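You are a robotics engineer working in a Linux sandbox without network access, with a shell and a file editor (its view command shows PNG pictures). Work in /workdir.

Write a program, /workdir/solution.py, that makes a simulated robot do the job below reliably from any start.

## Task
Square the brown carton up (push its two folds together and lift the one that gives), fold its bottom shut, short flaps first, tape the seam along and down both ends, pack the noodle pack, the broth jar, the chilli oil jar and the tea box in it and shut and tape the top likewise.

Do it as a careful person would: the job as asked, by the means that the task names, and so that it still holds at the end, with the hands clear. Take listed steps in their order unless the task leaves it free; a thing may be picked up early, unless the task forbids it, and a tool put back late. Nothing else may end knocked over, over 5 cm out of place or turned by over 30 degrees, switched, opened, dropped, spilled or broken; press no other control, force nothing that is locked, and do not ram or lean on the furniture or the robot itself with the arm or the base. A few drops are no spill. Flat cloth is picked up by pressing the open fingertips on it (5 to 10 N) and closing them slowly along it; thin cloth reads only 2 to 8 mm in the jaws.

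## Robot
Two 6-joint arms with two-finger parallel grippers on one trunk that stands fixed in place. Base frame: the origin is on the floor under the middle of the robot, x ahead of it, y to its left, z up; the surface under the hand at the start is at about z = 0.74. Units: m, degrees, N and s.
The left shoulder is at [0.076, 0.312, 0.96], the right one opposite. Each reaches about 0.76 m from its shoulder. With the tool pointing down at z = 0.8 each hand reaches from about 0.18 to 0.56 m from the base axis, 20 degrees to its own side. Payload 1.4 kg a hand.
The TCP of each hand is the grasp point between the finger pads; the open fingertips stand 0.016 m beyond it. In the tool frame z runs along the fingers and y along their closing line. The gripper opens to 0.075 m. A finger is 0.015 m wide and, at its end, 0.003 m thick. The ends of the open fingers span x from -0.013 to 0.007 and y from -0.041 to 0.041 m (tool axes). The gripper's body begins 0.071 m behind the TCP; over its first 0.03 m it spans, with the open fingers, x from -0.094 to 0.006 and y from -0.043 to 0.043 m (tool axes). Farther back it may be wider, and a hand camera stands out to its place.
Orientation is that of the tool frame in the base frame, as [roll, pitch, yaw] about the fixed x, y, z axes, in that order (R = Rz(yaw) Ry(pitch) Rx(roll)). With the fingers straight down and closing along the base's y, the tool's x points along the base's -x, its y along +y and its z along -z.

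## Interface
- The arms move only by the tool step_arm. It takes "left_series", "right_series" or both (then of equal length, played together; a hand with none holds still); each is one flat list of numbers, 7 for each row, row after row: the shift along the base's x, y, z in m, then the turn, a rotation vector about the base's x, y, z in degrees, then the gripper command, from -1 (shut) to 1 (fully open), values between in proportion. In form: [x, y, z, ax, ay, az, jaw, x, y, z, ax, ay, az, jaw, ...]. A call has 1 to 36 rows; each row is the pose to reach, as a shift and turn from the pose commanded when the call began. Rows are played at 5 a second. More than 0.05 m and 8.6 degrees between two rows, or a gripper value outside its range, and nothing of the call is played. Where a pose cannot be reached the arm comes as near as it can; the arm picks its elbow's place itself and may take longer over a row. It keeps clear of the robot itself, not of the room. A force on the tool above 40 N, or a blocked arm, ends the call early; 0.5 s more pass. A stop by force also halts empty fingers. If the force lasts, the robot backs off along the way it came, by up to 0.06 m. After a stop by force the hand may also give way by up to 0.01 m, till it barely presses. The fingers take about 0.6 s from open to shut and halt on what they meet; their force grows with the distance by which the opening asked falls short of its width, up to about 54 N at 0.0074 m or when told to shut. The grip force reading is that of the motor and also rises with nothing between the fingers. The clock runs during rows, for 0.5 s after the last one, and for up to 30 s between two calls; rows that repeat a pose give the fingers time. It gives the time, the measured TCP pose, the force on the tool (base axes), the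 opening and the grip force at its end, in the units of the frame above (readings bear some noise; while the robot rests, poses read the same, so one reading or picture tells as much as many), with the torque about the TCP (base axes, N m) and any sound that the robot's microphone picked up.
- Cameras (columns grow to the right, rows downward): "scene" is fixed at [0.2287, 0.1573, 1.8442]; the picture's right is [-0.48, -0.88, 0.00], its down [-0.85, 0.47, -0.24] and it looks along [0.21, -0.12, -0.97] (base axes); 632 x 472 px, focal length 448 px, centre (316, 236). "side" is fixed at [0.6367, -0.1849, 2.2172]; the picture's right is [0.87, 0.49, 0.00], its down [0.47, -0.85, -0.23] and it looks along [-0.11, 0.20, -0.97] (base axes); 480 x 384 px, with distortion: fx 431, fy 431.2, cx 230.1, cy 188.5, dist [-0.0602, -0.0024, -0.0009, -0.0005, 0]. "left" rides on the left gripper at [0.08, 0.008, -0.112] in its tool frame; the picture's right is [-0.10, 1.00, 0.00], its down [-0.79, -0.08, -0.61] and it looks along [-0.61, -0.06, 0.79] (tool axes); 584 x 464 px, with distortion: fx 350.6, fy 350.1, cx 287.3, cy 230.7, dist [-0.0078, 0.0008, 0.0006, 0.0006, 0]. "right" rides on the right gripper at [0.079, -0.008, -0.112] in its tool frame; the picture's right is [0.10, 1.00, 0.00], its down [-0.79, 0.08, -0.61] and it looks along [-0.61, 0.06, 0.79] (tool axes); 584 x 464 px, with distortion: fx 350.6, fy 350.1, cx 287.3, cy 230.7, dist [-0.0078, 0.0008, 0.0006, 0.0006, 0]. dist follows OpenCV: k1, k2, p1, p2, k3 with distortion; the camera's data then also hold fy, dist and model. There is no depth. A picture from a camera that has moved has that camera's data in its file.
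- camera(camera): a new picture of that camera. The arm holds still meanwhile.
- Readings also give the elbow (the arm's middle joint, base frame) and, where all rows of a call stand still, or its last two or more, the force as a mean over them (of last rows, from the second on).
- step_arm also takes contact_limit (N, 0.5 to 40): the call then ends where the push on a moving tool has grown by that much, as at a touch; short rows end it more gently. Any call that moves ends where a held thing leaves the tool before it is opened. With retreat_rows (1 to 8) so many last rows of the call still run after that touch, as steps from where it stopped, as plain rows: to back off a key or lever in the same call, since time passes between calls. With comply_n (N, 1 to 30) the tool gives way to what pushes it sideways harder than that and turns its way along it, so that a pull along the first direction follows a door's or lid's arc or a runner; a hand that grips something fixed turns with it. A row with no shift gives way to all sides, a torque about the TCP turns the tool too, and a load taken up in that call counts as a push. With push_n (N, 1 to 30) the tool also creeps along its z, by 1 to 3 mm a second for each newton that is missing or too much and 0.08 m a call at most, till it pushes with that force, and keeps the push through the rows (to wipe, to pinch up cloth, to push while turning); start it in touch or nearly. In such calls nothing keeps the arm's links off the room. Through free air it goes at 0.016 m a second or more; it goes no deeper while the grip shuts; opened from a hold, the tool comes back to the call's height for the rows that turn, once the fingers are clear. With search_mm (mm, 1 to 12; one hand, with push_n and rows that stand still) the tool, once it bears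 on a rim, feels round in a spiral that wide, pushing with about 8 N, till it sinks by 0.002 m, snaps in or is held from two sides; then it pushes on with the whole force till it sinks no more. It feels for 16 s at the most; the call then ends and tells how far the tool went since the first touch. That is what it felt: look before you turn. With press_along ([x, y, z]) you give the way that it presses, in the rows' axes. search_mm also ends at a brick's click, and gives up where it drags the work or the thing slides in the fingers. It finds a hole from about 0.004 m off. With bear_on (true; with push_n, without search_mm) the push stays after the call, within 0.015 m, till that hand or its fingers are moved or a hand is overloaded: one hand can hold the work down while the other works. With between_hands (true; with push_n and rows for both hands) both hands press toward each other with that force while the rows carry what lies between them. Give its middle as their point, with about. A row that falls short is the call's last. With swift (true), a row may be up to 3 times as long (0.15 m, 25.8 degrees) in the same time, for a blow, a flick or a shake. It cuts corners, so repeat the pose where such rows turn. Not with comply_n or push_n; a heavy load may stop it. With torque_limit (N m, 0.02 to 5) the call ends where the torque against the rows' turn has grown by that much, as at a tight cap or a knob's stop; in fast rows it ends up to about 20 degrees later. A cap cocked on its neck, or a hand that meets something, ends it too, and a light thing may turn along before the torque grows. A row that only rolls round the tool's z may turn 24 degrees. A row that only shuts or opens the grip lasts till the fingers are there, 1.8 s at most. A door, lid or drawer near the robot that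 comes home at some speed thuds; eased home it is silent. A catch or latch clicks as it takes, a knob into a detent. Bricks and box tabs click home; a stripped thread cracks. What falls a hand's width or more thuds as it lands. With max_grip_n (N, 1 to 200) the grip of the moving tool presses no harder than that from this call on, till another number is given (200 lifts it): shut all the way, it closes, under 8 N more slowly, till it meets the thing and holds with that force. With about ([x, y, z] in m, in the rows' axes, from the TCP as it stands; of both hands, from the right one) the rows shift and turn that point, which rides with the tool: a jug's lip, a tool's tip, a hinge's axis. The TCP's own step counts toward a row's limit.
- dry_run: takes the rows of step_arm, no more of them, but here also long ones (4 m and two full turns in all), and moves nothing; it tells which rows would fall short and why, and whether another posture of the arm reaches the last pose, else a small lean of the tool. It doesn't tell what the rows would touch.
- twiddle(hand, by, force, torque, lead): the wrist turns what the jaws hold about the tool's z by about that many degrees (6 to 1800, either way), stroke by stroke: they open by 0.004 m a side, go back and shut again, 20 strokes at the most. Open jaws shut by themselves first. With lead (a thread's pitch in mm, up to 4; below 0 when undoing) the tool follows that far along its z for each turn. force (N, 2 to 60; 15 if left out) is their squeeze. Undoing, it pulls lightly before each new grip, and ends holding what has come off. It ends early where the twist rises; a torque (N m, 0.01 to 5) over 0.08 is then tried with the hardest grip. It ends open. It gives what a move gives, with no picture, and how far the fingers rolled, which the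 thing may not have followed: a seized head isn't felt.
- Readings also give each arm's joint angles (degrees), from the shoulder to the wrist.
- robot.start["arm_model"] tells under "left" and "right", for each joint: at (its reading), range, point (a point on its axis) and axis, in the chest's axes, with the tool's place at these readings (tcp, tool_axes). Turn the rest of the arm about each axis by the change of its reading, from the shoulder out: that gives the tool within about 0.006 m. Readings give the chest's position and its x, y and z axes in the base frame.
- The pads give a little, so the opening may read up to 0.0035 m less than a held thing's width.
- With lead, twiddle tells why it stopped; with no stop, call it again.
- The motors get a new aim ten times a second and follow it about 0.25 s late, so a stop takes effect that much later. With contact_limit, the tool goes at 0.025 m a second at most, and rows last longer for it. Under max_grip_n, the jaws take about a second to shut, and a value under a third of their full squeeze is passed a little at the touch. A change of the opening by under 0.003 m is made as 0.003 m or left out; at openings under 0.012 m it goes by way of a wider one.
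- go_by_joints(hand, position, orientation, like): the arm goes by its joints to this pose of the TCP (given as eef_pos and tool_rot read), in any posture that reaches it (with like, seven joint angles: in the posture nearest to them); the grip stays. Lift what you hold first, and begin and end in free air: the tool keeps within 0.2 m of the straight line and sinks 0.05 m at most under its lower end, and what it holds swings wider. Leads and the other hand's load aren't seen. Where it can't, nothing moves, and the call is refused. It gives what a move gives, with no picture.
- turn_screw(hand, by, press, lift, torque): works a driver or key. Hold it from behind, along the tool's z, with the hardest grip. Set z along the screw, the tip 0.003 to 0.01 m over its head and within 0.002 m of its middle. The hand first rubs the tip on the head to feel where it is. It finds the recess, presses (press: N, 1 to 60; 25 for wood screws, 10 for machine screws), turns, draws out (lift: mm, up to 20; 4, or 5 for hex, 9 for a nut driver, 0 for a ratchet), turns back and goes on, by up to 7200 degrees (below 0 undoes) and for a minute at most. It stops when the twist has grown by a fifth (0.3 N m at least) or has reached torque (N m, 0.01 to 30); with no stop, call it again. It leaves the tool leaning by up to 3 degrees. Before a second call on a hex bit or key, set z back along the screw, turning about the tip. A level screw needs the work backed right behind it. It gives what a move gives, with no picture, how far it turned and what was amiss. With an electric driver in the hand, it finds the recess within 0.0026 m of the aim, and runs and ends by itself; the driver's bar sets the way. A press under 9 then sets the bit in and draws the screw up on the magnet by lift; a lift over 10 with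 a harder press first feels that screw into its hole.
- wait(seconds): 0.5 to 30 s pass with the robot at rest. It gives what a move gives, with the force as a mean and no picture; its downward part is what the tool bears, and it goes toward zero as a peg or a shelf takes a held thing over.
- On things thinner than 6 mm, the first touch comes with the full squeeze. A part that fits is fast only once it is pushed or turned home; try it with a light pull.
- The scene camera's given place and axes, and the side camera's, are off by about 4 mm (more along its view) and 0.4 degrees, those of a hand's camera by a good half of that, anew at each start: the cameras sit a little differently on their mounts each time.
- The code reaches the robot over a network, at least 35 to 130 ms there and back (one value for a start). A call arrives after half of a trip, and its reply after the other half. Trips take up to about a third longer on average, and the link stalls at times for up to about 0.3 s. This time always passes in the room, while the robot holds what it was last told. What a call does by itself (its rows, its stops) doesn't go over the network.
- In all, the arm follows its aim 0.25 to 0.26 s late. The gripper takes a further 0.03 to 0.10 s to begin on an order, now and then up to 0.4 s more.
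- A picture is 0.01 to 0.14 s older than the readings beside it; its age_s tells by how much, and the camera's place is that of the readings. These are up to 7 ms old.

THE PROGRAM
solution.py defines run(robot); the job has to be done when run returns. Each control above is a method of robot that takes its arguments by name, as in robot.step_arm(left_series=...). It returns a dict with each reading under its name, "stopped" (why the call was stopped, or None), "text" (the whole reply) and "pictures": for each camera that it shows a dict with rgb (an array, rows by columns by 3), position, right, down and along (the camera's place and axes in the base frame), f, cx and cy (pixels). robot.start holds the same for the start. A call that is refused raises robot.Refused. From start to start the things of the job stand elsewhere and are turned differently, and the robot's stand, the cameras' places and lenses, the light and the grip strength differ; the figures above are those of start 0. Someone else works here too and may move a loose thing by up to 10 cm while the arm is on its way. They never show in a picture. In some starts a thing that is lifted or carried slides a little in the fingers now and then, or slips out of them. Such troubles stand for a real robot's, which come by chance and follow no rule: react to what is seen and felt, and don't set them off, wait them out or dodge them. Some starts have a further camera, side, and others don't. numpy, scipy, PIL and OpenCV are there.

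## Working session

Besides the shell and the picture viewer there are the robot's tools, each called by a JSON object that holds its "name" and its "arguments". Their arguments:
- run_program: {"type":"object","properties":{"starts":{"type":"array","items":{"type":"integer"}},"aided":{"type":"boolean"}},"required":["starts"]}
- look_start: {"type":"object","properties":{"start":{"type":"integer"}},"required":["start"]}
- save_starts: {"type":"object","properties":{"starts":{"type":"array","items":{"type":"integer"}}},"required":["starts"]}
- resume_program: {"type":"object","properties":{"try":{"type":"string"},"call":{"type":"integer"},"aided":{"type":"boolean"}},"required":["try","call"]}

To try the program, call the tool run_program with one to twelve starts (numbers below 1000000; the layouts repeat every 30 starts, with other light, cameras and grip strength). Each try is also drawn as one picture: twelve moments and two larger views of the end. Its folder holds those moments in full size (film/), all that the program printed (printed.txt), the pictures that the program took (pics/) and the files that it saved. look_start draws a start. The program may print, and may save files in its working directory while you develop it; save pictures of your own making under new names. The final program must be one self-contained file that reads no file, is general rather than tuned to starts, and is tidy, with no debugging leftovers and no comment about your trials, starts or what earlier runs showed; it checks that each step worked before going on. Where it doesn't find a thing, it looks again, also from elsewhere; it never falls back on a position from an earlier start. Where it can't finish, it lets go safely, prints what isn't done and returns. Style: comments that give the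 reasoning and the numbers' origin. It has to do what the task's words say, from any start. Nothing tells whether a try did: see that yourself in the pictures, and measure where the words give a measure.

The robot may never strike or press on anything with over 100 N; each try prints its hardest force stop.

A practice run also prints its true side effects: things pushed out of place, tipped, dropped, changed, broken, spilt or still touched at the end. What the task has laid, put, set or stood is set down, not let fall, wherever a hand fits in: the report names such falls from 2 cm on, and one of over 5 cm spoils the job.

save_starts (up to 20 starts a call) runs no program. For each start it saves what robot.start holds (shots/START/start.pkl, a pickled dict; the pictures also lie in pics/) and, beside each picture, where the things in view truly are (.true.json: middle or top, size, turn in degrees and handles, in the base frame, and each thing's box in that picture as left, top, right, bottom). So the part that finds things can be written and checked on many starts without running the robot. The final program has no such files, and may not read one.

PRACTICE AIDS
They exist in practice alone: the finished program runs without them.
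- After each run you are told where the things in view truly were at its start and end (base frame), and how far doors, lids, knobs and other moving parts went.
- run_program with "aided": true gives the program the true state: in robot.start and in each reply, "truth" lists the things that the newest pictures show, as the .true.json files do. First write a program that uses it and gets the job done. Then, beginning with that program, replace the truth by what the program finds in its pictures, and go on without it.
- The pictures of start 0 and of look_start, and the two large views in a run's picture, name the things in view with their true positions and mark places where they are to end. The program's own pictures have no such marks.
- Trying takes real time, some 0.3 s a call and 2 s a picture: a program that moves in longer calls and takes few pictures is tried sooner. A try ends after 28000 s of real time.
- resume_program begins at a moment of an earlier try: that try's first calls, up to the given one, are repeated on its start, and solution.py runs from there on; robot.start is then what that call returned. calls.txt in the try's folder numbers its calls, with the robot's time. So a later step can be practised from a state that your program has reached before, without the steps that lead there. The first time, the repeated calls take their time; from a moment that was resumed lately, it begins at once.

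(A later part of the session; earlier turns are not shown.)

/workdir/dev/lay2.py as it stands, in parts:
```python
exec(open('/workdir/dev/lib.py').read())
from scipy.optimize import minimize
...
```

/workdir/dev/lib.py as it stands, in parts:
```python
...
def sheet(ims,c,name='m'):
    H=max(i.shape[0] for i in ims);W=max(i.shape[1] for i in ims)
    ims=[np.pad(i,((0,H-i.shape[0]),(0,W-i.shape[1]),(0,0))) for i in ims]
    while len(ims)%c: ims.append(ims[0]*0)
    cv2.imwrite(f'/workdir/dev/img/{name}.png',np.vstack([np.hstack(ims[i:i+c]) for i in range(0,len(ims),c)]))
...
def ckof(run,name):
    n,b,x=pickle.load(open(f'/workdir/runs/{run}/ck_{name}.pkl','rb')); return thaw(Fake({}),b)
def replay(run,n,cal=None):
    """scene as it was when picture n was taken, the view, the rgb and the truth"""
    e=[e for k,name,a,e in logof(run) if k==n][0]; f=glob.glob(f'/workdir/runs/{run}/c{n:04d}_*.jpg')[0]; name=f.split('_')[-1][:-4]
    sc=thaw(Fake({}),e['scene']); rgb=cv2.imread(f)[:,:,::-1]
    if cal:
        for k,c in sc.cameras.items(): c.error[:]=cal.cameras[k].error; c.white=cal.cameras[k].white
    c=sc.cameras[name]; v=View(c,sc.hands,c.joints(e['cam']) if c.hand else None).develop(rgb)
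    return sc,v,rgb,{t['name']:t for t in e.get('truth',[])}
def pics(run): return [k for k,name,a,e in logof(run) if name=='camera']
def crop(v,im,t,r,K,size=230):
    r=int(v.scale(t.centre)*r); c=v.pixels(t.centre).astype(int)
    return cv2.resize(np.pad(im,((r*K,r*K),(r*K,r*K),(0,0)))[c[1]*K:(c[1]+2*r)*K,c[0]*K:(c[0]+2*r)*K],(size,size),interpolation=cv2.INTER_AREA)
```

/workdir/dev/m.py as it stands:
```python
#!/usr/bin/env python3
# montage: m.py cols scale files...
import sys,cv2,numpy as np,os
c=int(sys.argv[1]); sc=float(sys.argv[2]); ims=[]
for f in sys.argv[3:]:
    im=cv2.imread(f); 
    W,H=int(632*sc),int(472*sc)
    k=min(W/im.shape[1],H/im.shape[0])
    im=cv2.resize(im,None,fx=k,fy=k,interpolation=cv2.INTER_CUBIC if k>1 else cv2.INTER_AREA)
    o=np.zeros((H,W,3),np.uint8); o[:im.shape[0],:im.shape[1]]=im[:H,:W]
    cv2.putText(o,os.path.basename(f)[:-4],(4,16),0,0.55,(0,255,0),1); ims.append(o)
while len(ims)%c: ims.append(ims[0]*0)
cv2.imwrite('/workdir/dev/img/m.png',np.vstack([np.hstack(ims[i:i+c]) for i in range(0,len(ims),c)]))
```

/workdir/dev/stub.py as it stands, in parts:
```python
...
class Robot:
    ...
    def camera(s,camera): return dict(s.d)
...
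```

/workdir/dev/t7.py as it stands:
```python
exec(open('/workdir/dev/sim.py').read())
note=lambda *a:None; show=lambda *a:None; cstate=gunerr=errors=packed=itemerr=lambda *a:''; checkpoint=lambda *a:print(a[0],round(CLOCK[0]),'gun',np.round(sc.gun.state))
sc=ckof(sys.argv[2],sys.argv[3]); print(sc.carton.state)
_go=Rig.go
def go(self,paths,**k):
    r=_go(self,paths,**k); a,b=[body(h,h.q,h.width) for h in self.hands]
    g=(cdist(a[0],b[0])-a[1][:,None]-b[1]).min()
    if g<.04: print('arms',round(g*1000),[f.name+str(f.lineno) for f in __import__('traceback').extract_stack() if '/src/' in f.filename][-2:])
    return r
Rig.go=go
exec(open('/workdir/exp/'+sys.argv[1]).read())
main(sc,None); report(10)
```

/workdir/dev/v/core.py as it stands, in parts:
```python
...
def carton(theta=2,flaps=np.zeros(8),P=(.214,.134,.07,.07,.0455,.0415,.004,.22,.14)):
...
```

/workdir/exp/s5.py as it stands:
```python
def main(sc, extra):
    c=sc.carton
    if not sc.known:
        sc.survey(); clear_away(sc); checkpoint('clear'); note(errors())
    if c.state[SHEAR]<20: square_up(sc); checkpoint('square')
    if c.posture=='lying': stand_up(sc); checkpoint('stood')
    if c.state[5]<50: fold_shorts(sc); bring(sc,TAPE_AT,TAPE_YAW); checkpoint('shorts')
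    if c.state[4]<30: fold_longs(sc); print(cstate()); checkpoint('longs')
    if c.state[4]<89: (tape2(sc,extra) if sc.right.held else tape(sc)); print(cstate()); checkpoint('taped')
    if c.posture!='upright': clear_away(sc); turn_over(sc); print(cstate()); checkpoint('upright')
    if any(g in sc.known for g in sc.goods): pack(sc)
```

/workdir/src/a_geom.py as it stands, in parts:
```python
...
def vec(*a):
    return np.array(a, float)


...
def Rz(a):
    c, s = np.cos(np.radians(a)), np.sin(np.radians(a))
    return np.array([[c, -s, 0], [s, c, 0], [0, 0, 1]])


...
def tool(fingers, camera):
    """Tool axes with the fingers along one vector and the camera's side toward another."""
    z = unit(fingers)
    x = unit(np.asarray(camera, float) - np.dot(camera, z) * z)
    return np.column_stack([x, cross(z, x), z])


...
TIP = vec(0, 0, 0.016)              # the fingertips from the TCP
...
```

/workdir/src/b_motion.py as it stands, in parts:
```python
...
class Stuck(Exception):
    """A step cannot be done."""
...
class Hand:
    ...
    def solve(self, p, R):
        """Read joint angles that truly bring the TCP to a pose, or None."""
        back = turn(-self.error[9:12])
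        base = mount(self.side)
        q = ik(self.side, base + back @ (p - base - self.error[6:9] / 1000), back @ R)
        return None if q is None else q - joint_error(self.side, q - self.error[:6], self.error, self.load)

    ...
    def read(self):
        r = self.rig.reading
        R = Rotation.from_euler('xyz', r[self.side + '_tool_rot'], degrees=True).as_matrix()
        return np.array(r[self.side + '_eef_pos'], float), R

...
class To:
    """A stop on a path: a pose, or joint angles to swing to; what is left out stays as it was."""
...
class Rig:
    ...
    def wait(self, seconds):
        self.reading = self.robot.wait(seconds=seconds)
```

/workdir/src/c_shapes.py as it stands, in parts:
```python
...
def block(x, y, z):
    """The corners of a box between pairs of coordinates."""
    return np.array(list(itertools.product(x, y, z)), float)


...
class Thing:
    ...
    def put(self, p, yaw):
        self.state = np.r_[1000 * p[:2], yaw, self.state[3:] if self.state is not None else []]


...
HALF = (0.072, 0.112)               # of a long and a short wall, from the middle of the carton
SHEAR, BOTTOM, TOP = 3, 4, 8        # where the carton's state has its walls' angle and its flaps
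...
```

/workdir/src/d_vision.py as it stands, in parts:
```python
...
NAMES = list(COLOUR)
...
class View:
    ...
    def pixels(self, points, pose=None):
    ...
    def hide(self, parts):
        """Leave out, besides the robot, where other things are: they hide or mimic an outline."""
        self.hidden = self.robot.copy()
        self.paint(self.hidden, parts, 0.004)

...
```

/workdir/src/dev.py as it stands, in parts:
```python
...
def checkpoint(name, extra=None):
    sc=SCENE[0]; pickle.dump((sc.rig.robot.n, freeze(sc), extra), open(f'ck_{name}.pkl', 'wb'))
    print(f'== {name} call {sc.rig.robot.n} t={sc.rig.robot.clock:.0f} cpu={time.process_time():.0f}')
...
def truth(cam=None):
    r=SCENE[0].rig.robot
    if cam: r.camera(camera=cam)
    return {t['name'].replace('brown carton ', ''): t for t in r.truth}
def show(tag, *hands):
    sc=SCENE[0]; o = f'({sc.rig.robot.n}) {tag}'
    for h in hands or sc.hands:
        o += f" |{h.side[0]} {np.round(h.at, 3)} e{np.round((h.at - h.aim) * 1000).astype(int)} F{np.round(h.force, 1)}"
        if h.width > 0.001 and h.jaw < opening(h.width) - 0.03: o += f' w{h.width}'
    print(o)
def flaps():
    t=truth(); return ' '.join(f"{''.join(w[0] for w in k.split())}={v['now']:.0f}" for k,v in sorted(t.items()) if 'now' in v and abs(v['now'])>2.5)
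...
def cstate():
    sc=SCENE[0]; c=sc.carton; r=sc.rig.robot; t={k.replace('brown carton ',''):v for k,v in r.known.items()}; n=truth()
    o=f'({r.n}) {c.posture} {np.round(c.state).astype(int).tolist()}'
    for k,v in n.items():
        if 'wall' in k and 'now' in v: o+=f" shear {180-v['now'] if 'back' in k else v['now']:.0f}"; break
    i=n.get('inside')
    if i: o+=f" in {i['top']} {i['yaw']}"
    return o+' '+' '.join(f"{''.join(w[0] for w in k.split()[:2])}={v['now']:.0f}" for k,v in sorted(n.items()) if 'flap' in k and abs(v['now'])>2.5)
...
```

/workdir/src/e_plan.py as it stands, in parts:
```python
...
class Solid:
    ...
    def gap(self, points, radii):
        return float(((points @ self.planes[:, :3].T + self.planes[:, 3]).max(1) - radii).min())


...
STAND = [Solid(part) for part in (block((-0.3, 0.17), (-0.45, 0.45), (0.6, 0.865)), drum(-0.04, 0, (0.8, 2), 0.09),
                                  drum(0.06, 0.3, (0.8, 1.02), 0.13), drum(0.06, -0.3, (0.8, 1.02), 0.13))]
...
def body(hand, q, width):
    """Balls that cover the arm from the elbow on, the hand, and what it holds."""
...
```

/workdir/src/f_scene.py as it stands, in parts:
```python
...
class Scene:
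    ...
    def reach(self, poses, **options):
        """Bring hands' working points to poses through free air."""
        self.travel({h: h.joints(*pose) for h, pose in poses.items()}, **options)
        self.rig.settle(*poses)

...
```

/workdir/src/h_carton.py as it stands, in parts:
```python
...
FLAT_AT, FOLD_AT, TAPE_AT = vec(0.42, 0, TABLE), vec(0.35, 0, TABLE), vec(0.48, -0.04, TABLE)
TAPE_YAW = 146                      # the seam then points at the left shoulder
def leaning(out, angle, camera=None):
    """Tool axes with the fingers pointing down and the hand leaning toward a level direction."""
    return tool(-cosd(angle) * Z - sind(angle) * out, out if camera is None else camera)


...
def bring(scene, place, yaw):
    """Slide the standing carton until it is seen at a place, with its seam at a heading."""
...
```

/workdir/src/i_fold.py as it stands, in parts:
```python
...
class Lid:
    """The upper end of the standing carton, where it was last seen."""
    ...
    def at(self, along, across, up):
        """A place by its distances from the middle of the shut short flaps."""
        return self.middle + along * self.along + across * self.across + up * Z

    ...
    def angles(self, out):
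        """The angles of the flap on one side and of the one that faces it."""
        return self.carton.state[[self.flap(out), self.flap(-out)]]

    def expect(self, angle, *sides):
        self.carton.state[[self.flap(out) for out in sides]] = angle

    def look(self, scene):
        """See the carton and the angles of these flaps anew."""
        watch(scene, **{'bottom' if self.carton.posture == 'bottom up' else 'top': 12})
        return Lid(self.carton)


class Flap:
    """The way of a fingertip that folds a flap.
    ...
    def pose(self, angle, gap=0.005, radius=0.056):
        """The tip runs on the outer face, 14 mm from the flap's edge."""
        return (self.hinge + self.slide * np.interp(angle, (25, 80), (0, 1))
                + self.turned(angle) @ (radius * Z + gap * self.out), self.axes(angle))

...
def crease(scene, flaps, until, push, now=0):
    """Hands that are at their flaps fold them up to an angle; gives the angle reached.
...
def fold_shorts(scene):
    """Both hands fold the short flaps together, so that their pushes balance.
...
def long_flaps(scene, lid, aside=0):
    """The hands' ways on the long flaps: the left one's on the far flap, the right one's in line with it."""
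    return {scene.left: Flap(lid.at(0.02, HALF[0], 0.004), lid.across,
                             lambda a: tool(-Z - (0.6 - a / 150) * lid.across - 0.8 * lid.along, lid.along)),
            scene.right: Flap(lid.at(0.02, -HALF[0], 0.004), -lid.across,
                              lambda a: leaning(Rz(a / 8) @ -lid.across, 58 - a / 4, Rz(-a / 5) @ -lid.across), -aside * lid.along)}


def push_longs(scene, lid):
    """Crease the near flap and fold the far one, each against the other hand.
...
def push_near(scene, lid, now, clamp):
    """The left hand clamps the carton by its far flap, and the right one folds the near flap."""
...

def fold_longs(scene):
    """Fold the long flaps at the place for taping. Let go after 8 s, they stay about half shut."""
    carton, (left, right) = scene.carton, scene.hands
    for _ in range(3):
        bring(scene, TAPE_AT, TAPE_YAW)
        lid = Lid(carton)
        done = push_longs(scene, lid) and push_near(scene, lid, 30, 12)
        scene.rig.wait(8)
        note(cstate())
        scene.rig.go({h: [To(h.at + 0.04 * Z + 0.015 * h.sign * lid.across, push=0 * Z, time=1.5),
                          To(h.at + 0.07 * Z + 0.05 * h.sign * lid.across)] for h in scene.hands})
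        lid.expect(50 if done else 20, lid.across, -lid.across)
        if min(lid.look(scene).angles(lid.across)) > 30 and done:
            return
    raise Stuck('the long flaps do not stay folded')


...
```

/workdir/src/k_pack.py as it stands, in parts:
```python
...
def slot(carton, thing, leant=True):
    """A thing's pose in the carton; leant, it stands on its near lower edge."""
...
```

```bash
cd /workdir; grep -v 'sup 0' runs/071_start0/notes.txt | sed 's/bb=91 fb=91//; s/ 92 in//' | cut -c1-170
```

```text
moved [-1.004 -1.158  0.   ] (294) upright [351, -1, -90, 90, 90, 90, 90, 90, 0, 0, 0, 0] shear [0.355, -0.005, 0.748] -89.0  rb=97
noodle pack [-1. -1. -2.] 0.0495  [0.355, -0.005, 0.748] -89.0  rb=97 e[ 3. -7. -4.] tilt 19
noodle pack [-0. -1.  2.] 0.0495  [0.355, -0.005, 0.748] -89.0  rb=97 e[ 3. -7. -4.] tilt 19
noodle pack [-1.  1. -3.] 0.0495  [0.355, -0.005, 0.748] -89.0  rb=97 e[ 3. -7. -3.] tilt 19
noodle pack [-2.  0. -3.] 0.0495  [0.355, -0.005, 0.748] -89.0  rb=97 e[ 4. -6. -3.] tilt 19
noodle pack [-2.  0. -0.] 0.0495  [0.355, -0.005, 0.748] -89.0  lb=97 rb=97 e[ 4. -6. -3.] tilt 19
noodle pack [-2.  0. -2.] 0.0495  [0.355, -0.005, 0.748] -89.0  lb=97 rb=97 e[ 4. -6. -3.] tilt 19
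noodle pack [-2.  1. -2.] 0.0495  [0.355, -0.005, 0.748] -89.0  lb=96 rb=95 e[ 3. -7. -3.] tilt 19
released [-2.  2. -1.] 0.0595  [0.355, -0.005, 0.748] -89.0 bb=90 fb=90 lb=91 rb=92
moved [-0.057 -1.009  0.   ] (348) upright [352, -1, -89, 90, 90, 90, 90, 90, 0, 0, 0, 0] shear [0.355, -0.005, 0.748] -89.0 bb=90 fb=90 rb=92
broth jar [ 0.  0. -2.] 0.0513  [0.355, -0.005, 0.748] -89.0 bb=90 fb=90 rb=92 e[ 2. -5. -0.] tilt 0
broth jar [-1. -0. -4.] 0.0513  [0.355, -0.005, 0.748] -89.0 bb=90 fb=90 rb=92 e[ 2. -5. -0.] tilt 0
broth jar [-1.  1. -2.] 0.0513  [0.355, -0.005, 0.748] -89.0 bb=90 fb=90 rb=92 e[ 2. -5.  1.] tilt 0
broth jar [-2.  1. -3.] 0.0513  [0.355, -0.005, 0.748] -89.0 bb=90 fb=90 lb=91 rb=92 e[ 3. -6.  0.] tilt 0
broth jar [-1.  1. -3.] 0.0513  [0.355, -0.005, 0.748] -89.0 bb=90 fb=90 lb=91 rb=92 e[ 3. -6.  1.] tilt 0
broth jar [-3.  1. -2.] 0.0513  [0.355, -0.005, 0.748] -89.0 bb=90 fb=90 lb=91 rb=92 e[ 4. -7.  0.] tilt 0
broth jar [-3.  2. -2.] 0.0513  [0.355, -0.005, 0.748] -89.0 bb=90 fb=90 lb=91 rb=92 e[ 5. -7.  1.] tilt 0
released [-7. -1. -7.] 0.0614  [0.355, -0.005, 0.748] -89.0 bb=90 fb=90 lb=91 rb=90
moved [-0.437 -0.662  0.   ] (398) upright [352, -1, -90, 90, 90, 90, 90, 90, 0, 0, 0, 0] shear [0.355, -0.005, 0.748] -89.0 bb=90 fb=90 rb=90
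chilli oil jar [ 1.  2. -1.] 0.0436  [0.355, -0.005, 0.748] -89.0 bb=90 fb=90 rb=90 e[-2. -1.  1.] tilt 1
chilli oil jar [ 0. -0.  3.] 0.0436  [0.355, -0.005, 0.748] -89.0 bb=90 fb=90 rb=90 e[-1. -1.  0.] tilt 1
chilli oil jar [ 0. -0. -1.] 0.0436  [0.355, -0.005, 0.748] -89.0 bb=90 fb=90 rb=90 e[-1. -1.  1.] tilt 1
chilli oil jar [-1. -0. -3.] 0.0436  [0.355, -0.005, 0.748] -89.0 bb=90 fb=90 rb=90 e[ 0. -1.  1.] tilt 1
chilli oil jar [-1. -0. -2.] 0.0436  [0.355, -0.005, 0.748] -89.0 bb=90 fb=90 lb=91 rb=90 e[ 0. -2.  1.] tilt 1
chilli oil jar [-2. -1. -0.] 0.0436  [0.355, -0.005, 0.748] -89.0 bb=90 fb=90 lb=91 rb=90 e[ 0. -1.  1.] tilt 1
chilli oil jar [-2. -1. -1.] 0.0436  [0.355, -0.005, 0.748] -89.0 bb=90 fb=90 lb=91 rb=90 e[ 0. -1.  0.] tilt 1
released [-8. -3. -7.] 0.0536  [0.355, -0.005, 0.748] -89.0 bb=90 fb=90 lb=90 rb=90
moved [0.963 0.036 0.   ] (446) upright [353, 0, -90, 90, 90, 90, 90, 90, 0, 0, 0, 0] shear [0.355, -0.005, 0.748] -89.0 bb=90 lb=90 rb=90
tea box [-1.  1. -0.] 0.0471  [0.355, -0.005, 0.748] -89.0 bb=90 lb=90 rb=90 e[ 1. -5. -2.] tilt 0
tea box [-1.  1. -1.] 0.0471  [0.355, -0.005, 0.748] -89.0 bb=90 lb=90 rb=90 e[ 1. -4. -2.] tilt 0
tea box [-1.  0.  0.] 0.0471  [0.355, -0.005, 0.748] -89.0 bb=90 lb=90 rb=90 e[ 1. -4. -2.] tilt 0
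tea box [-1.  0. -1.] 0.0471  [0.355, -0.005, 0.748] -89.0 bb=90 lb=90 rb=90 e[ 1. -4. -2.] tilt 0
tea box [-1. -0. -0.] 0.0471  [0.355, -0.005, 0.748] -89.0 bb=90 lb=90 rb=90 e[ 1. -4. -2.] tilt 0
tea box [-2.  0. -2.] 0.0471  [0.355, -0.005, 0.748] -89.0 bb=90 lb=90 rb=90 e[ 2. -4. -1.] tilt 0
tea box [-1.  1. -0.] 0.0471  [0.355, -0.005, 0.748] -89.0 bb=90 lb=90 rb=90 e[ 2. -3. -2.] tilt 1
released [-5.  3. -3.] 0.0571  [0.355, -0.005, 0.748] -89.0 bb=90 lb=90 rb=90
```

```bash
cd /workdir
cat > dev/tbar.py <<'E'
exec(open('/workdir/dev/lib.py').read())
sc=ckof('071_start0','tea'); L,R=sc.hands; c=sc.carton
for h in sc.hands: h.error[:]=0
HEEL=vec(-.094,0,-.055); res=[]
def q_of(h,p,Rm,pt): return h.solve(p-Rm@pt,Rm)
for x,hd in ((.35,90),(.38,90),(.35,105),(.33,105)):
  c.put(vec(x,0,0),hd-180); lid=Lid(c)
  for T,P in ((R,L),(L,R)):
    for side in (1,-1):
      out=side*lid.across
      qs=[q_of(T,lid.at(T.sign*s,-side*.024,z),leaning(T.sign*lid.along,le,Z),HEEL) for s,z,le in ((.054,0,49),(.07,.09,68),(.045,0,68))]
      sT=min(map(slack,qs))
      if sT<0: print(x,hd,T.side,side,'T slack',sT); continue
      A=body(T,qs[0],0); best=[]
      for a,b,cam in itertools.product((.4,.6,.8,1.1,1.5),(0,.4,.8,1.2),range(0,360,30)):
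        f=Flap(lid.at(P.sign*.01,side*HALF[0],.004),out,lambda an:tool(-Z-a*out-b*P.sign*lid.along,Rz(cam)@X))
        q=[q_of(P,*f.pose(an,g),TIP) for an,g in ((0,.03),(48,.005))]; s=min(map(slack,q))
        if s<6: continue
        B=body(P,q[1],0); g=(cdist(A[0],B[0])-A[1][:,None]-B[1]).min(); B0=body(P,q[0],0); st=min(S.gap(*B0) for S in STAND)
        # hand behind the flap's plane
        pts=body(P,q_of(P,*f.pose(0),TIP),0)[0]; low=pts[(pts[:,2]<lid.middle[2]+.076)&(pts[:,2]>lid.middle[2])]; cl=((low-f.hinge)@out).min()
        if cl>-.008: best.append((round(min(g*1000,3*s+25,st*1000+25)),a,b,cam,'g',round(g*1000),'s',round(s),'st',round(st*1000)))
      print(x,hd,T.side,'far' if side>0 else 'near',round(sT),sorted(best,reverse=True)[:3])
E
OMP_NUM_THREADS=1 python3 dev/tbar.py
```

```text
0.35 90 right 1 T slack -31.701782711034866
0.35 90 right -1 T slack -27.404003306297028
0.35 90 left 1 T slack -31.701782711034866
0.35 90 left -1 T slack -27.404003306297028
0.38 90 right 1 T slack -28.967641526491462
0.38 90 right -1 T slack -24.923466731727103
0.38 90 left 1 T slack -28.967641526491434
0.38 90 left -1 T slack -24.923466731727103
0.35 105 right 1 T slack -6.289091532733053
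0.35 105 right -1 T slack -2.800914710689014
0.35 105 left 1 T slack -46.142753190959695
0.35 105 left -1 T slack -42.17850335150402
0.33 105 right 1 T slack -9.513864953534338
0.33 105 right -1 T slack -5.665230582635218
0.33 105 left 1 T slack -47.47944651980359
0.33 105 left -1 T slack -43.37035234897223
```

```bash
cd /workdir; sed -i 's/for x,hd in .*/for x,y,hd in ((.35,0,115),(.35,0,125),(.35,-.04,125),(.35,0,135),(.35,-.04,146),(.39,-.04,125),(.39,-.04,146)):/; s/vec(x,0,0)/vec(x,y,0)/; s/for T,P in ((R,L),(L,R))/for T,P in ((R,L),)/; s/print(x,hd,/print(x,y,hd,/g; s/.T slack.,sT/"T slack",[np.round(q) if q is not None else q for q in qs]/' dev/tbar.py; OMP_NUM_THREADS=1 python3 dev/tbar.py
```

```text
0.35 0 115 right far 18 [(30, 1.1, 1.2, 120, 'g', 30, 's', 17, 'st', 118), (30, 0.8, 1.2, 120, 'g', 30, 's', 33, 'st', 87), (29, 0.8, 0.8, 120, 'g', 29, 's', 14, 'st', 115)]
0.35 0 115 right near 19 [(30, 1.5, 1.2, 120, 'g', 30, 's', 31, 'st', 22), (29, 1.5, 1.2, 90, 'g', 29, 's', 30, 'st', 21), (29, 1.5, 0.8, 90, 'g', 29, 's', 29, 'st', 25)]
0.35 0 125 right far 7 [(30, 1.5, 1.2, 120, 'g', 30, 's', 18, 'st', 111), (29, 1.5, 1.2, 150, 'g', 29, 's', 18, 'st', 118), (29, 1.1, 1.2, 150, 'g', 29, 's', 30, 'st', 87)]
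0.35 0 125 right near 1 [(30, 1.5, 1.2, 120, 'g', 30, 's', 27, 'st', 21), (30, 1.1, 1.2, 120, 'g', 30, 's', 35, 'st', 29), (30, 0.8, 1.2, 120, 'g', 30, 's', 42, 'st', 26)]
0.35 -0.04 125 right 1 T slack [array([ 26.,  38., 104.,  49.,  42.,  76.]), array([18., 39., 87., 89., 27., 52.]), array([22., 47., 96., 66., 25., 59.])]
0.35 -0.04 125 right -1 T slack [array([27., 46., 89., 55., 41., 78.]), array([20., 49., 69., 94., 26., 55.]), array([24., 55., 80., 72., 24., 62.])]
0.35 0 135 right 1 T slack [array([31., 46., 89., 60., 43., 69.]), array([ 24.,  51.,  68., 103.,  30.,  45.]), array([28., 56., 79., 82., 28., 50.])]
0.35 0 135 right -1 T slack [array([32., 55., 71., 68., 42., 71.]), array([ 27.,  65.,  41., 113.,  28.,  48.]), array([29., 66., 58., 90., 26., 53.])]
0.35 -0.04 146 right 1 T slack [array([26., 50., 83., 77., 49., 49.]), array([ 21.,  59.,  56., 121.,  41.,  28.]), array([ 24.,  63.,  69., 102.,  38.,  31.])]
0.35 -0.04 146 right -1 T slack [array([30., 59., 65., 83., 47., 53.]), None, array([ 27.,  74.,  45., 112.,  36.,  34.])]
0.39 -0.04 125 right 1 T slack [array([23., 45., 91., 57., 42., 73.]), array([17., 49., 70., 99., 28., 49.]), array([20., 55., 81., 77., 26., 54.])]
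0.39 -0.04 125 right -1 T slack [array([25., 54., 73., 64., 42., 74.]), array([ 19.,  62.,  45., 108.,  27.,  52.]), array([22., 64., 61., 85., 25., 58.])]
0.39 -0.04 146 right 1 T slack [array([24., 59., 66., 86., 50., 47.]), None, array([ 22.,  74.,  46., 115.,  40.,  29.])]
0.39 -0.04 146 right -1 T slack [array([27., 72., 41., 97., 48., 50.]), None, None]
```

```bash
cd /workdir; python3 - <<'E'
s=open('src/i_fold.py').read()
a=s.index('def fold_longs(scene):')
s=s[:a]+'''def lock_shorts(scene, lid):
    """Fold the far flap over short flaps that stand half open, which would jam it.

    Leaning by 49 degrees, the right hand's underside is a level bar from its heel to its tip, long
    enough to hold both short flaps down. From 45 degrees on, the long flap holds them itself.
    """
    rig, (left, right) = scene.rig, scene.hands
    heel, toe = vec(-0.094, 0, -0.055), TIP - 0.013 * X
    far = Flap(lid.at(0.005, HALF[0], 0.004), lid.across,
               lambda a: tool(-Z - (0.8 - a / 200) * lid.across - lid.along, lid.along), 0.05 * lid.along)

    def bar(s, z, lean, aside=-0.024):
        return lid.at(s, aside, z), leaning(-lid.along, lean, Z)
    left.point, right.point = TIP, heel
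    scene.reach({right: bar(-0.07, 0.095, 68), left: far.pose(0, 0.035)}, jaw=-1)
    # The heel goes first, so that the toe clears the other flap's edge.
    right.go(To(*bar(-0.07, 0.035, 70), speed=0.06), To(*bar(-0.066, 0, 72), push=-3 * Z, speed=0.04),
             To(*bar(-0.043, 0, 72), push=-3 * Z + 0.5 * lid.along, speed=0.03))
    show('heel',right); note(cstate())
    right.point = (heel + toe) / 2
    right.go(To(*bar(0.006, -0.002, 49), push=-6 * Z, spin=15), To(*bar(0, -0.008, 49), push=-18 * Z, time=1.2))
    show('bar',right); note(cstate()); truth('left'); truth('scene'); checkpoint('bar')
    angle = crease(scene, {left: far}, 52, {left: -5 * lid.across - Z, right: 4 * lid.across - 18 * Z})
    show(f'far {angle:.0f}'); note(cstate())
    if angle < 38:
        return False
    # The right hand makes room, and goes on to clamp the carton by the short flap at its own end.
    held = left.force
    right.point = TIP
    rig.go({left: [To(left.at, push=0.6 * held)],
            right: [To(right.at, push=-2 * Z, time=0.8), To(*bar(0.03, 0.025, 42, -0.03), push=0 * Z, speed=0.06),
                    To(*bar(-0.07, 0.025, 35, -0.035), speed=0.1), To(*bar(-0.07, 0, 35, -0.035), push=-15 * Z, time=1.2)]})
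    show('hop'); note(cstate())
    angle = crease(scene, {left: far}, 90, {left: held, right: 2 * lid.across - 15 * Z}, angle)
    show(f'far {angle:.0f}'); note(cstate())
    if angle < 75:
        return False
    near = long_flaps(scene, lid)[right]
    rig.go({left: [To(lid.at(0.045, 0.022, 0.006), leaning(lid.along, 38), push=-12 * Z, time=1.2)],
            right: [To(right.at, push=0 * Z, time=0.6), To(*bar(-0.09, 0.1, 35, -0.035))]})
    lid.expect(90, lid.along, -lid.along, lid.across)
    scene.reach({right: near.pose(0, 0.035)})
    return True


def fold_longs(scene):
    """Fold the long flaps. Let go after 8 s, they stay about half shut."""
    carton, (left, right) = scene.carton, scene.hands
    for _ in range(3):
        if carton.posture == 'bottom up':
            bring(scene, TAPE_AT, TAPE_YAW)
            lid = Lid(carton)
            done = push_longs(scene, lid) and push_near(scene, lid, 30, 12)
        else:
            bring(scene, FOLD_AT, 115)
            lid = Lid(carton)
            done = lock_shorts(scene, lid) and push_near(scene, lid, 0, 20)
        scene.rig.wait(8)
        note(cstate())
        scene.rig.go({h: [To(h.at + 0.04 * Z + 0.015 * h.sign * lid.across, push=0 * Z, time=1.5),
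                          To(h.at + 0.07 * Z + 0.05 * h.sign * lid.across)] for h in scene.hands})
        lid.expect(50 if done else 20, lid.across, -lid.across)
        if min(lid.look(scene).angles(lid.across)) > 30 and done:
            return
        break
    raise Stuck('the long flaps do not stay folded')


TRACE=[]
'''
open('src/i_fold.py','w').write(s)
E
cat >> exp/s5.py <<'E'
    if c.state[9]<30: fold_shorts(sc); print(cstate()); checkpoint('tshorts')
    if c.state[8]<30: fold_longs(sc); print(cstate()); checkpoint('tlongs')
E
sed -i "s/cstate=gunerr=/truth=cstate=gunerr=/" dev/t7.py; OMP_NUM_THREADS=1 python3 dev/t7.py s5.py 071_start0 tea | tail -20;  ./mk s5.py 071 tea
```

```text
[353.305  -0.134 -89.597  90.     90.     90.     90.     90.      0.      0.      0.      0.   ]

tshorts 28 gun [ 440. -420.  -20.]
bar 55 gun [ 440. -420.  -20.]
arms 40 ['lock_shorts185', 'crease72']
arms 28 ['lock_shorts185', 'crease72']
arms 22 ['lock_shorts185', 'crease72']
arms 21 ['lock_shorts185', 'crease72']
arms 29 ['push_near160', 'crease72']
arms 24 ['push_near160', 'crease72']
arms 26 ['push_near160', 'crease72']
arms 35 ['push_near160', 'crease72']

tlongs 101 gun [ 440. -420.  -20.]
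t 101 {}
resume 071_start0 458
```

{"name": "resume_program", "arguments": {"try": "runs/071_start0", "call": 458, "aided": true}}

```text
start 0: the program ran to its end; ended at 1011 s after 65 calls; force stops 0; side effects: none; picture: runs/072_start0/film.png
truly, at the start (base frame, m): brown carton middle [0.494, 0.032, 0.742], turned -79.0 degrees; noodle pack middle [0.526, 0.315, 0.761], turned 98.0 degrees; brown carton inside top [0.455, 0.024, 0.813], turned -79.0 degrees; broth jar middle [0.611, -0.252, 0.773], turned -84.0 degrees; chilli oil jar middle [0.682, -0.185, 0.769], turned -12.0 degrees; tea box middle [0.739, 0.296, 0.77], turned -172.0 degrees; red tape gun middle [0.588, -0.437, 0.769], turned -8.0 degrees; brown carton right bottom flap middle [0.453, -0.16, 0.744], turned to -0.0 degrees (shut 90.0, open 0.0); brown carton back bottom flap middle [0.441, -0.121, 0.751], turned to 0.0 degrees (shut 90.0, open 0.0)
truly, at the end (base frame, m): brown carton middle [0.418, 0.03, 0.787], turned -64.0 degrees; noodle pack middle [0.368, 0.023, 0.768], turned -66.0 degrees; brown carton inside top [0.354, -0.001, 0.748], turned -64.0 degrees; tea box middle [0.305, 0.019, 0.777], turned -154.0 degrees; brown carton back top flap middle [0.313, -0.016, 0.855], turned to 52.4 degrees (shut 90.0, open 0.0); brown carton front top flap middle [0.393, 0.018, 0.855], turned to 52.7 degrees (shut 90.0, open 0.0); brown carton left top flap middle [0.318, 0.069, 0.83], turned to 88.5 degrees (shut 90.0, open 0.0); brown carton right top flap middle [0.387, -0.067, 0.83], turned to 88.5 degrees (shut 90.0, open 0.0); brown carton back wall middle [0.287, -0.028, 0.787], turned to 88.0 degrees (shut 90.0, open 0.0); brown carton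 left wall middle [0.304, 0.101, 0.787], turned to 92.0 degrees (shut 90.0, open 0.0); brown carton right wall middle [0.402, -0.1, 0.787], turned to 92.0 degrees (shut 90.0, open 0.0); brown carton back bottom flap middle [0.319, -0.013, 0.742], turned to 90.0 degrees (shut 90.0, open 0.0); brown carton right bottom flap middle [0.387, -0.067, 0.745], turned to 89.7 degrees (shut 90.0, open 0.0); red tape gun middle [0.439, -0.418, 0.769], turned -21.0 degrees
truly, parts that move: brown carton right bottom flap turns from 90 (shut) to 0 (open) degrees: -0 at the start, -0 to 97.1 on the way, 89.7 at the end; brown carton back bottom flap turns from 90 (shut) to 0 (open) degrees: 0 at the start, 0 to 90.6 on the way, 90 at the end; brown carton right wall turns from 90 (shut) to 0 (open) degrees: 92 at the start, 92 to 92 on the way, 92 at the end; brown carton left wall turns from 90 (shut) to 0 (open) degrees: 92 at the start, 92 to 92 on the way, 92 at the end; brown carton left top flap turns from 90 (shut) to 0 (open) degrees: 0.3 at the start, 0.3 to 105.8 on the way, 88.5 at the end; brown carton right top flap turns from 90 (shut) to 0 (open) degrees: -0 at the start, -0 to 104.8 on the way, 88.5 at the end; brown carton left bottom flap turns from 90 (shut) to 0 (open) degrees: 97 at the start, 89.9 to 97 on the way, 89.9 at the end; brown carton back wall turns from 90 (shut) to 0 (open) degrees: 88 at the start, 88 to 88 on the way, 88 at the end
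(474) upright [353, 0, -90, 90, 90, 90, 90, 90, 3, 62, 3, 61] shear 92 in [0.355, -0.005, 0.748] -89.0 bb=90 lb=90 lt=63 rb=90 rt=62
== tshorts call 474 t=912 cpu=1
(489) heel |r [ 0.344 -0.047  0.821] e[-4 -3 -8] F[ 0.1 -0.3 -0. ]
(490) bar |r [ 0.323 -0.009  0.818] e[-6 -3 -3] F[  0.7  -0.1 -17.8]
== bar call 492 t=956 cpu=3
(499) far 51 |l [0.355 0.038 0.879] e[-11  -6   8] F[-3.6  1.2 -5.2] |r [ 0.325 -0.009  0.817] e[-4 -3 -4] F[  7.2   2.  -22.1]
(500) hop |l [0.356 0.038 0.88 ] e[ 1 -1  1] F[-2.2  0.6 -3.5] |r [ 0.34  -0.076  0.82 ] e[-10  -2  -9] F[  1.2  -2.  -11.8]
(506) far 89 |l [0.339 0.062 0.838] e[-2  1  0] F[  1.3  -2.7 -14.9] |r [ 0.357 -0.074  0.823] e[ 7 -1 -6] F[ 1.8 -5.  -4. ]
(523) upright [351, 4, -65, 90, 90, 90, 90, 90, 50, 90, 50, 90] shear 92 in [0.354, -0.001, 0.748] -64.0 bb=90 bt=52 fb=90 ft=53 lt=88 rb=90 rt=88
== tlongs call 523 t=1011 cpu=4
```

```bash
cd /workdir; cat runs/072_start0/notes.txt | sed 's/bb=9[01] fb=9[01]//; s/[lr]b=90//g; s/ 92 in//; s/  */ /g' | cut -c1-190; python3 dev/m.py 4 0.62 runs/072_start0/film/0[5-9]*.png runs/072_start0/film/1*.png runs/072_start0/c*left.jpg
```

```text
[ 0.3 -3.7 -1.7] [ 0.5 -0.9 3.3] [ 0.3 3.2 -1. ] [-1.1 0.7 1.3] [0.355, -0.005, 0.748] -89.0 fb=90 lt=13 rt=14
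[ 0.7 -3.4 -3. ] [-1.6 -1.8 2.2] [ 0.8 3.5 -2.3] [-1.4 0.5 1.3] [0.355, -0.005, 0.748] -89.0 bb=90 lt=27 rt=27
[ 0.8 -1.4 -2.6] [-2.2 -2.9 -0.4] [ 0.7 2.3 -2.2] [-1.2 1.2 -0.7] [0.355, -0.005, 0.748] -89.0 bb=90 lt=42 rt=41
[ 1.1 -0.9 -3.1] [-2.1 -0.6 0.2] [ 0.8 1.6 -2.2] [-1. 0.6 -0.6] [0.355, -0.005, 0.748] -89.0 fb=90 lt=57 rt=57
[ 1.5 -0.9 -4. ] [-1.9 0.6 0.5] [ 1.1 1.6 -3.2] [-0.6 -0.3 1. ] [0.355, -0.005, 0.748] -89.0 bb=90 lt=73 rt=70
[ 1.8 -0.6 -4.4] [-1.9 1.6 -0.7] [ 1.2 1.3 -3.6] [-0.5 -0.9 -0.4] [0.355, -0.005, 0.748] -89.0 bb=90 lt=88 rt=86
[ 0.4 0.2 -3.4] [ 9. 1.4 -0.1] [ 0.4 -0.5 -2.3] [ 3.9 2.8 -0.1] [0.355, -0.005, 0.748] -89.0 fb=90 lt=104 rt=101
14:4/3 28:5/4 44:3/3 59:3/3 72:4/4 86:5/4 100:3/2
(471) upright [353, 0, -90, 90, 90, 90, 90, 90, 0, 0, 0, 0] shear [0.355, -0.005, 0.748] -89.0 fb=90 lt=106 rt=104
(474) upright [353, 0, -90, 90, 90, 90, 90, 90, 3, 62, 3, 61] shear [0.355, -0.005, 0.748] -89.0 bb=90 lt=63 rt=62 sup 0.95 n360 d[1.1 1. 0.2 0. ]
(476) upright [353, 0, -90, 90, 90, 90, 90, 90, 3, 62, 3, 61] shear [0.355, -0.005, 0.748] -89.0 bb=90 lt=63 rt=62 sup 0.95 n360 d[1. 1. 0.2 0. ]
(484) upright [351, 5, -64, 90, 90, 90, 90, 90, 3, 62, 3, 61] shear [0.353, -0.001, 0.748] -64.0 bb=90 lt=63 rt=62 sup 0.87 n331 d[0.8 0.4 0.2 0. ]
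(489) upright [351, 5, -64, 90, 90, 90, 90, 90, 3, 62, 3, 61] shear [0.353, -0.001, 0.748] -64.0 lt=63 rt=98
(490) upright [351, 5, -64, 90, 90, 90, 90, 90, 3, 62, 3, 61] shear [0.353, -0.001, 0.748] -64.0 lt=88 rt=104
[-4.4 -3.3 0.1] [-0.6 5.5 -6.5] [ 4.1 1.9 -18. ] [-4.8 -2.8 -2.3] [0.353, -0.001, 0.748] -64.0 ft=9 lt=89 rt=105
[-4.9 -4.9 -0.1] [ 3.9 6.6 -4.9] [ 4.6 2. -18. ] [-4.7 -2.9 -2.4] [0.353, -0.001, 0.748] -64.0 ft=12 lt=89 rt=105
[-6.2 -6.1 -0.2] [ 4.2 2.2 -1.9] [ 5.6 2.2 -20.4] [-4.7 -2.9 -2.9] [0.353, -0.001, 0.748] -64.0 ft=15 lt=89 rt=105
[-7.1 -3.5 -0.5] [-1.7 -9.9 4.5] [ 6.7 2.4 -23.1] [-4.6 -3.5 -3.5] [0.353, -0.001, 0.748] -64.0 ft=28 lt=89 rt=105
[-5.7 0.3 -2.3] [ -9. -12.4 8.1] [ 7. 2.2 -22.6] [-4.4 -3.5 -3.7] [0.353, -0.001, 0.748] -64.0 ft=44 lt=89 rt=105
[-3.6 1.2 -5.2] [-10.7 -6.4 7.6] [ 7.2 2. -22.1] [-4. -3.5 -3.8] [0.353, -0.001, 0.748] -64.0 ft=52 lt=89 rt=105
7:5/19 10:7/19 15:9/21 27:8/24 41:6/24 51:6/23
(499) upright [351, 5, -64, 90, 90, 90, 90, 90, 3, 62, 3, 61] shear [0.353, -0.001, 0.748] -64.0 ft=52 lt=89 rt=105
(500) upright [351, 5, -64, 90, 90, 90, 90, 90, 3, 62, 3, 61] shear [0.354, -0.001, 0.748] -64.0 ft=52 lt=85 rt=105
[-3.1 1.1 -5.9] [-2.5 -1.3 2. ] [ 3. -1.2 -11.8] [-9.8 -1.9 -8.9] [0.354, -0.001, 0.748] -64.0 ft=64 lt=87 rt=105
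[-2.2 1.8 -6.6] [ 0.5 -1.9 2.1] [ 4.1 -3. -8.9] [-9.1 -1.8 -8.3] [0.354, -0.001, 0.748] -64.0 ft=72 lt=88 rt=105
[-1.4 1.8 -7.3] [ 1.6 -0.1 1.4] [ 3. -4. -6.4] [ 6.9 -0.7 -6.4] [0.354, -0.001, 0.748] -64.0 ft=81 lt=89 rt=105
[ 0.7 -1.6 -10.7] [-2. 5.7 0.9] [ 1.8 -5. -4. ] [ 7.4 -0.3 -6.1] [0.354, -0.001, 0.748] -64.0 ft=90 lt=90 rt=105
59:7/12 68:7/10 81:8/8 89:11/7
(506) upright [351, 5, -64, 90, 90, 90, 90, 90, 3, 62, 3, 61] shear [0.354, -0.001, 0.748] -64.0 ft=90 lt=90 rt=105
[3.3 1. 0.6] [-4.2 -0.3 -4.4] [0.354, -0.001, 0.748] -64.0 bb=90 bt=12 fb=90 ft=90 lt=90 rt=90
[ 5. 2.2 -1.3] [-2.2 -1.2 -0.8] [0.354, -0.001, 0.748] -64.0 bb=90 bt=22 fb=90 ft=90 lt=90 rt=90
[ 5.4 0.3 -1.3] [-6.5 8.2 -0.4] [0.354, -0.001, 0.748] -64.0 bb=90 bt=33 fb=90 ft=90 lt=90 rt=90
[ 5.2 -1.5 -1.6] [-2. 8.8 3.6] [0.354, -0.001, 0.748] -64.0 bb=90 bt=45 fb=90 ft=90 lt=90 rt=90
[ 3.6 -2.8 -1.7] [5.5 5.7 5.7] [0.354, -0.001, 0.748] -64.0 bb=90 bt=58 fb=90 ft=90 lt=90 rt=90
[ 2. -3. -2.4] [9.8 2.5 7.1] [0.354, -0.001, 0.748] -64.0 bb=90 bt=69 fb=90 ft=90 lt=90 rt=90
[ 0.5 -3.3 -2.8] [8.9 3.3 6.5] [0.354, -0.001, 0.748] -64.0 bb=90 bt=79 fb=90 ft=90 lt=90 rt=90
[-0.8 -3.4 -3.2] [8.4 2.2 5.8] [0.354, -0.001, 0.748] -64.0 bb=90 bt=84 fb=90 ft=90 lt=90 rt=90
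11:4 23:6 35:6 48:6 60:5 71:4 80:4 85:5
(520) upright [351, 5, -64, 90, 90, 90, 90, 90, 90, 90, 3, 90] shear [0.354, -0.001, 0.748] -64.0 bb=90 bt=90 fb=90 ft=90 lt=90 rt=90
(523) upright [351, 4, -65, 90, 90, 90, 90, 90, 50, 90, 50, 90] shear [0.354, -0.001, 0.748] -64.0 bb=90 bt=52 fb=90 ft=53 lt=88 rt=88 sup 1.00 n249 d[1. 1.1 0.3 0. ]
```

View /workdir/dev/img/m.png

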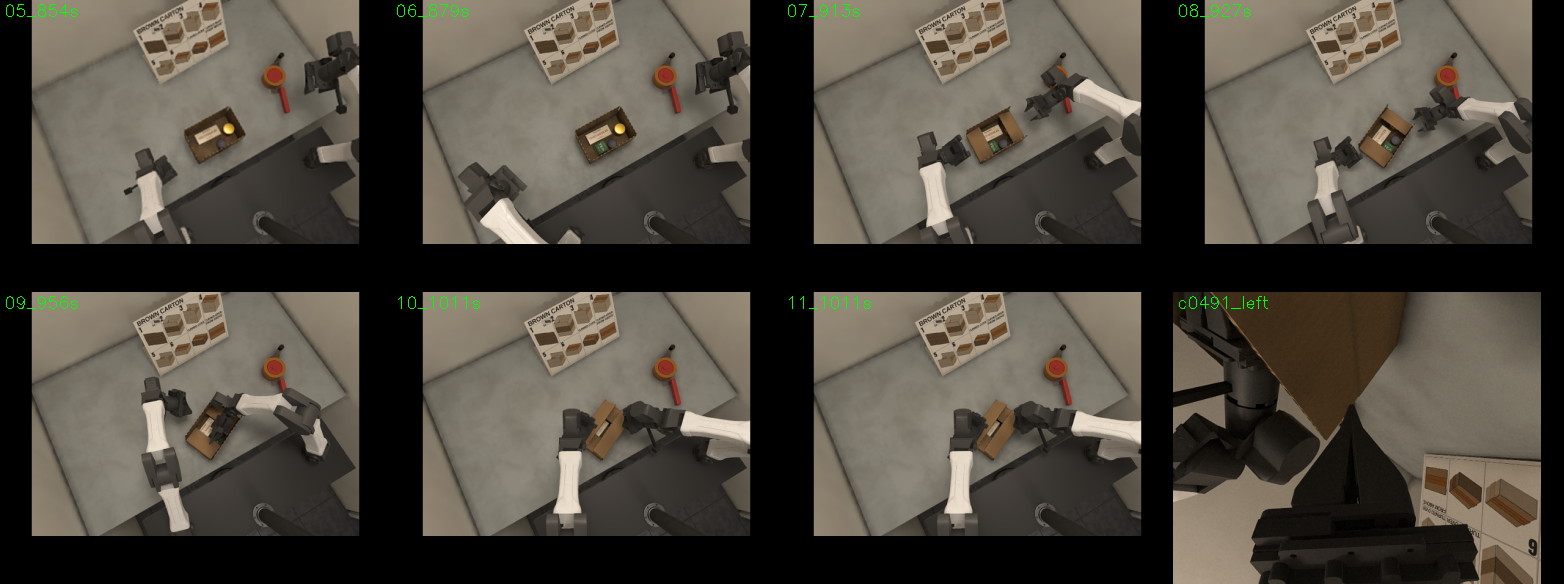

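```bash
cd /workdir
cat > dev/t8.py <<'E'
exec(open('/workdir/dev/lib.py').read())
ims=[]; run='071_start0'; P=pics(run)
for n in (310,363,413,458):
    sc,v,rgb,T=replay(run,n); c=sc.carton; v.hide([]); print(n,v.camera.name)
    for g in sc.goods:
        p,R=slot(c,g,False); pts=p+block(np.linspace(-.3,.3,5)*g.size[0],np.linspace(-.3,.3,5)*g.size[1],(g.size[2]/2,))@R.T
        a,b=np.round(v.pixels(pts)).astype(int).T; print('  ',g.name[:3],np.median(v.colour[b,a],0),{NAMES[k]:int(m) for k,m in zip(*np.unique(v.names[b,a],return_counts=True))})
    ims.append(crop(v,cv2.resize(rgb[:,:,::-1],None,fx=3,fy=3,interpolation=2),c,.15,3,380))
sheet(ims,4)
E
OMP_NUM_THREADS=1 python3 dev/t8.py
```

```text
310 scene
   noo [0.098 0.097 0.236] {'card': 2, 'cream': 22, 'glare': 1}
   bro [ 0.215  0.267 -0.512] {'card': 23, 'brown': 2}
   chi [ 0.209  0.279 -0.553] {'card': 25}
   tea [ 0.227  0.287 -0.568] {'card': 25}
363 scene
   noo [0.108 0.112 0.183] {'card': 2, 'cream': 22, 'glare': 1}
   bro [0.194 0.775 0.115] {'cream': 5, 'gold': 17, 'orange': 3}
   chi [ 0.213  0.276 -0.553] {'card': 25}
   tea [ 0.22   0.273 -0.568] {'card': 25}
413 scene
   noo [0.115 0.105 0.205] {'card': 2, 'cream': 23}
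   bro [0.172 0.726 0.168] {'cream': 4, 'gold': 17, 'green': 1, 'orange': 2, 'glare': 1}
   chi [ 0.057 -0.091 -0.611] {'table': 19, 'card': 4, 'black': 2}
   tea [ 0.222  0.279 -0.582] {'card': 25}
458 scene
   noo [0.117 0.112 0.196] {'card': 3, 'cream': 22}
   bro [0.175 0.733 0.165] {'cream': 3, 'gold': 15, 'green': 1, 'orange': 5, 'glare': 1}
   chi [ 0.052 -0.081 -0.611] {'table': 19, 'card': 4, 'black': 2}
   tea [-0.277  0.272 -0.55 ] {'green': 25}
```

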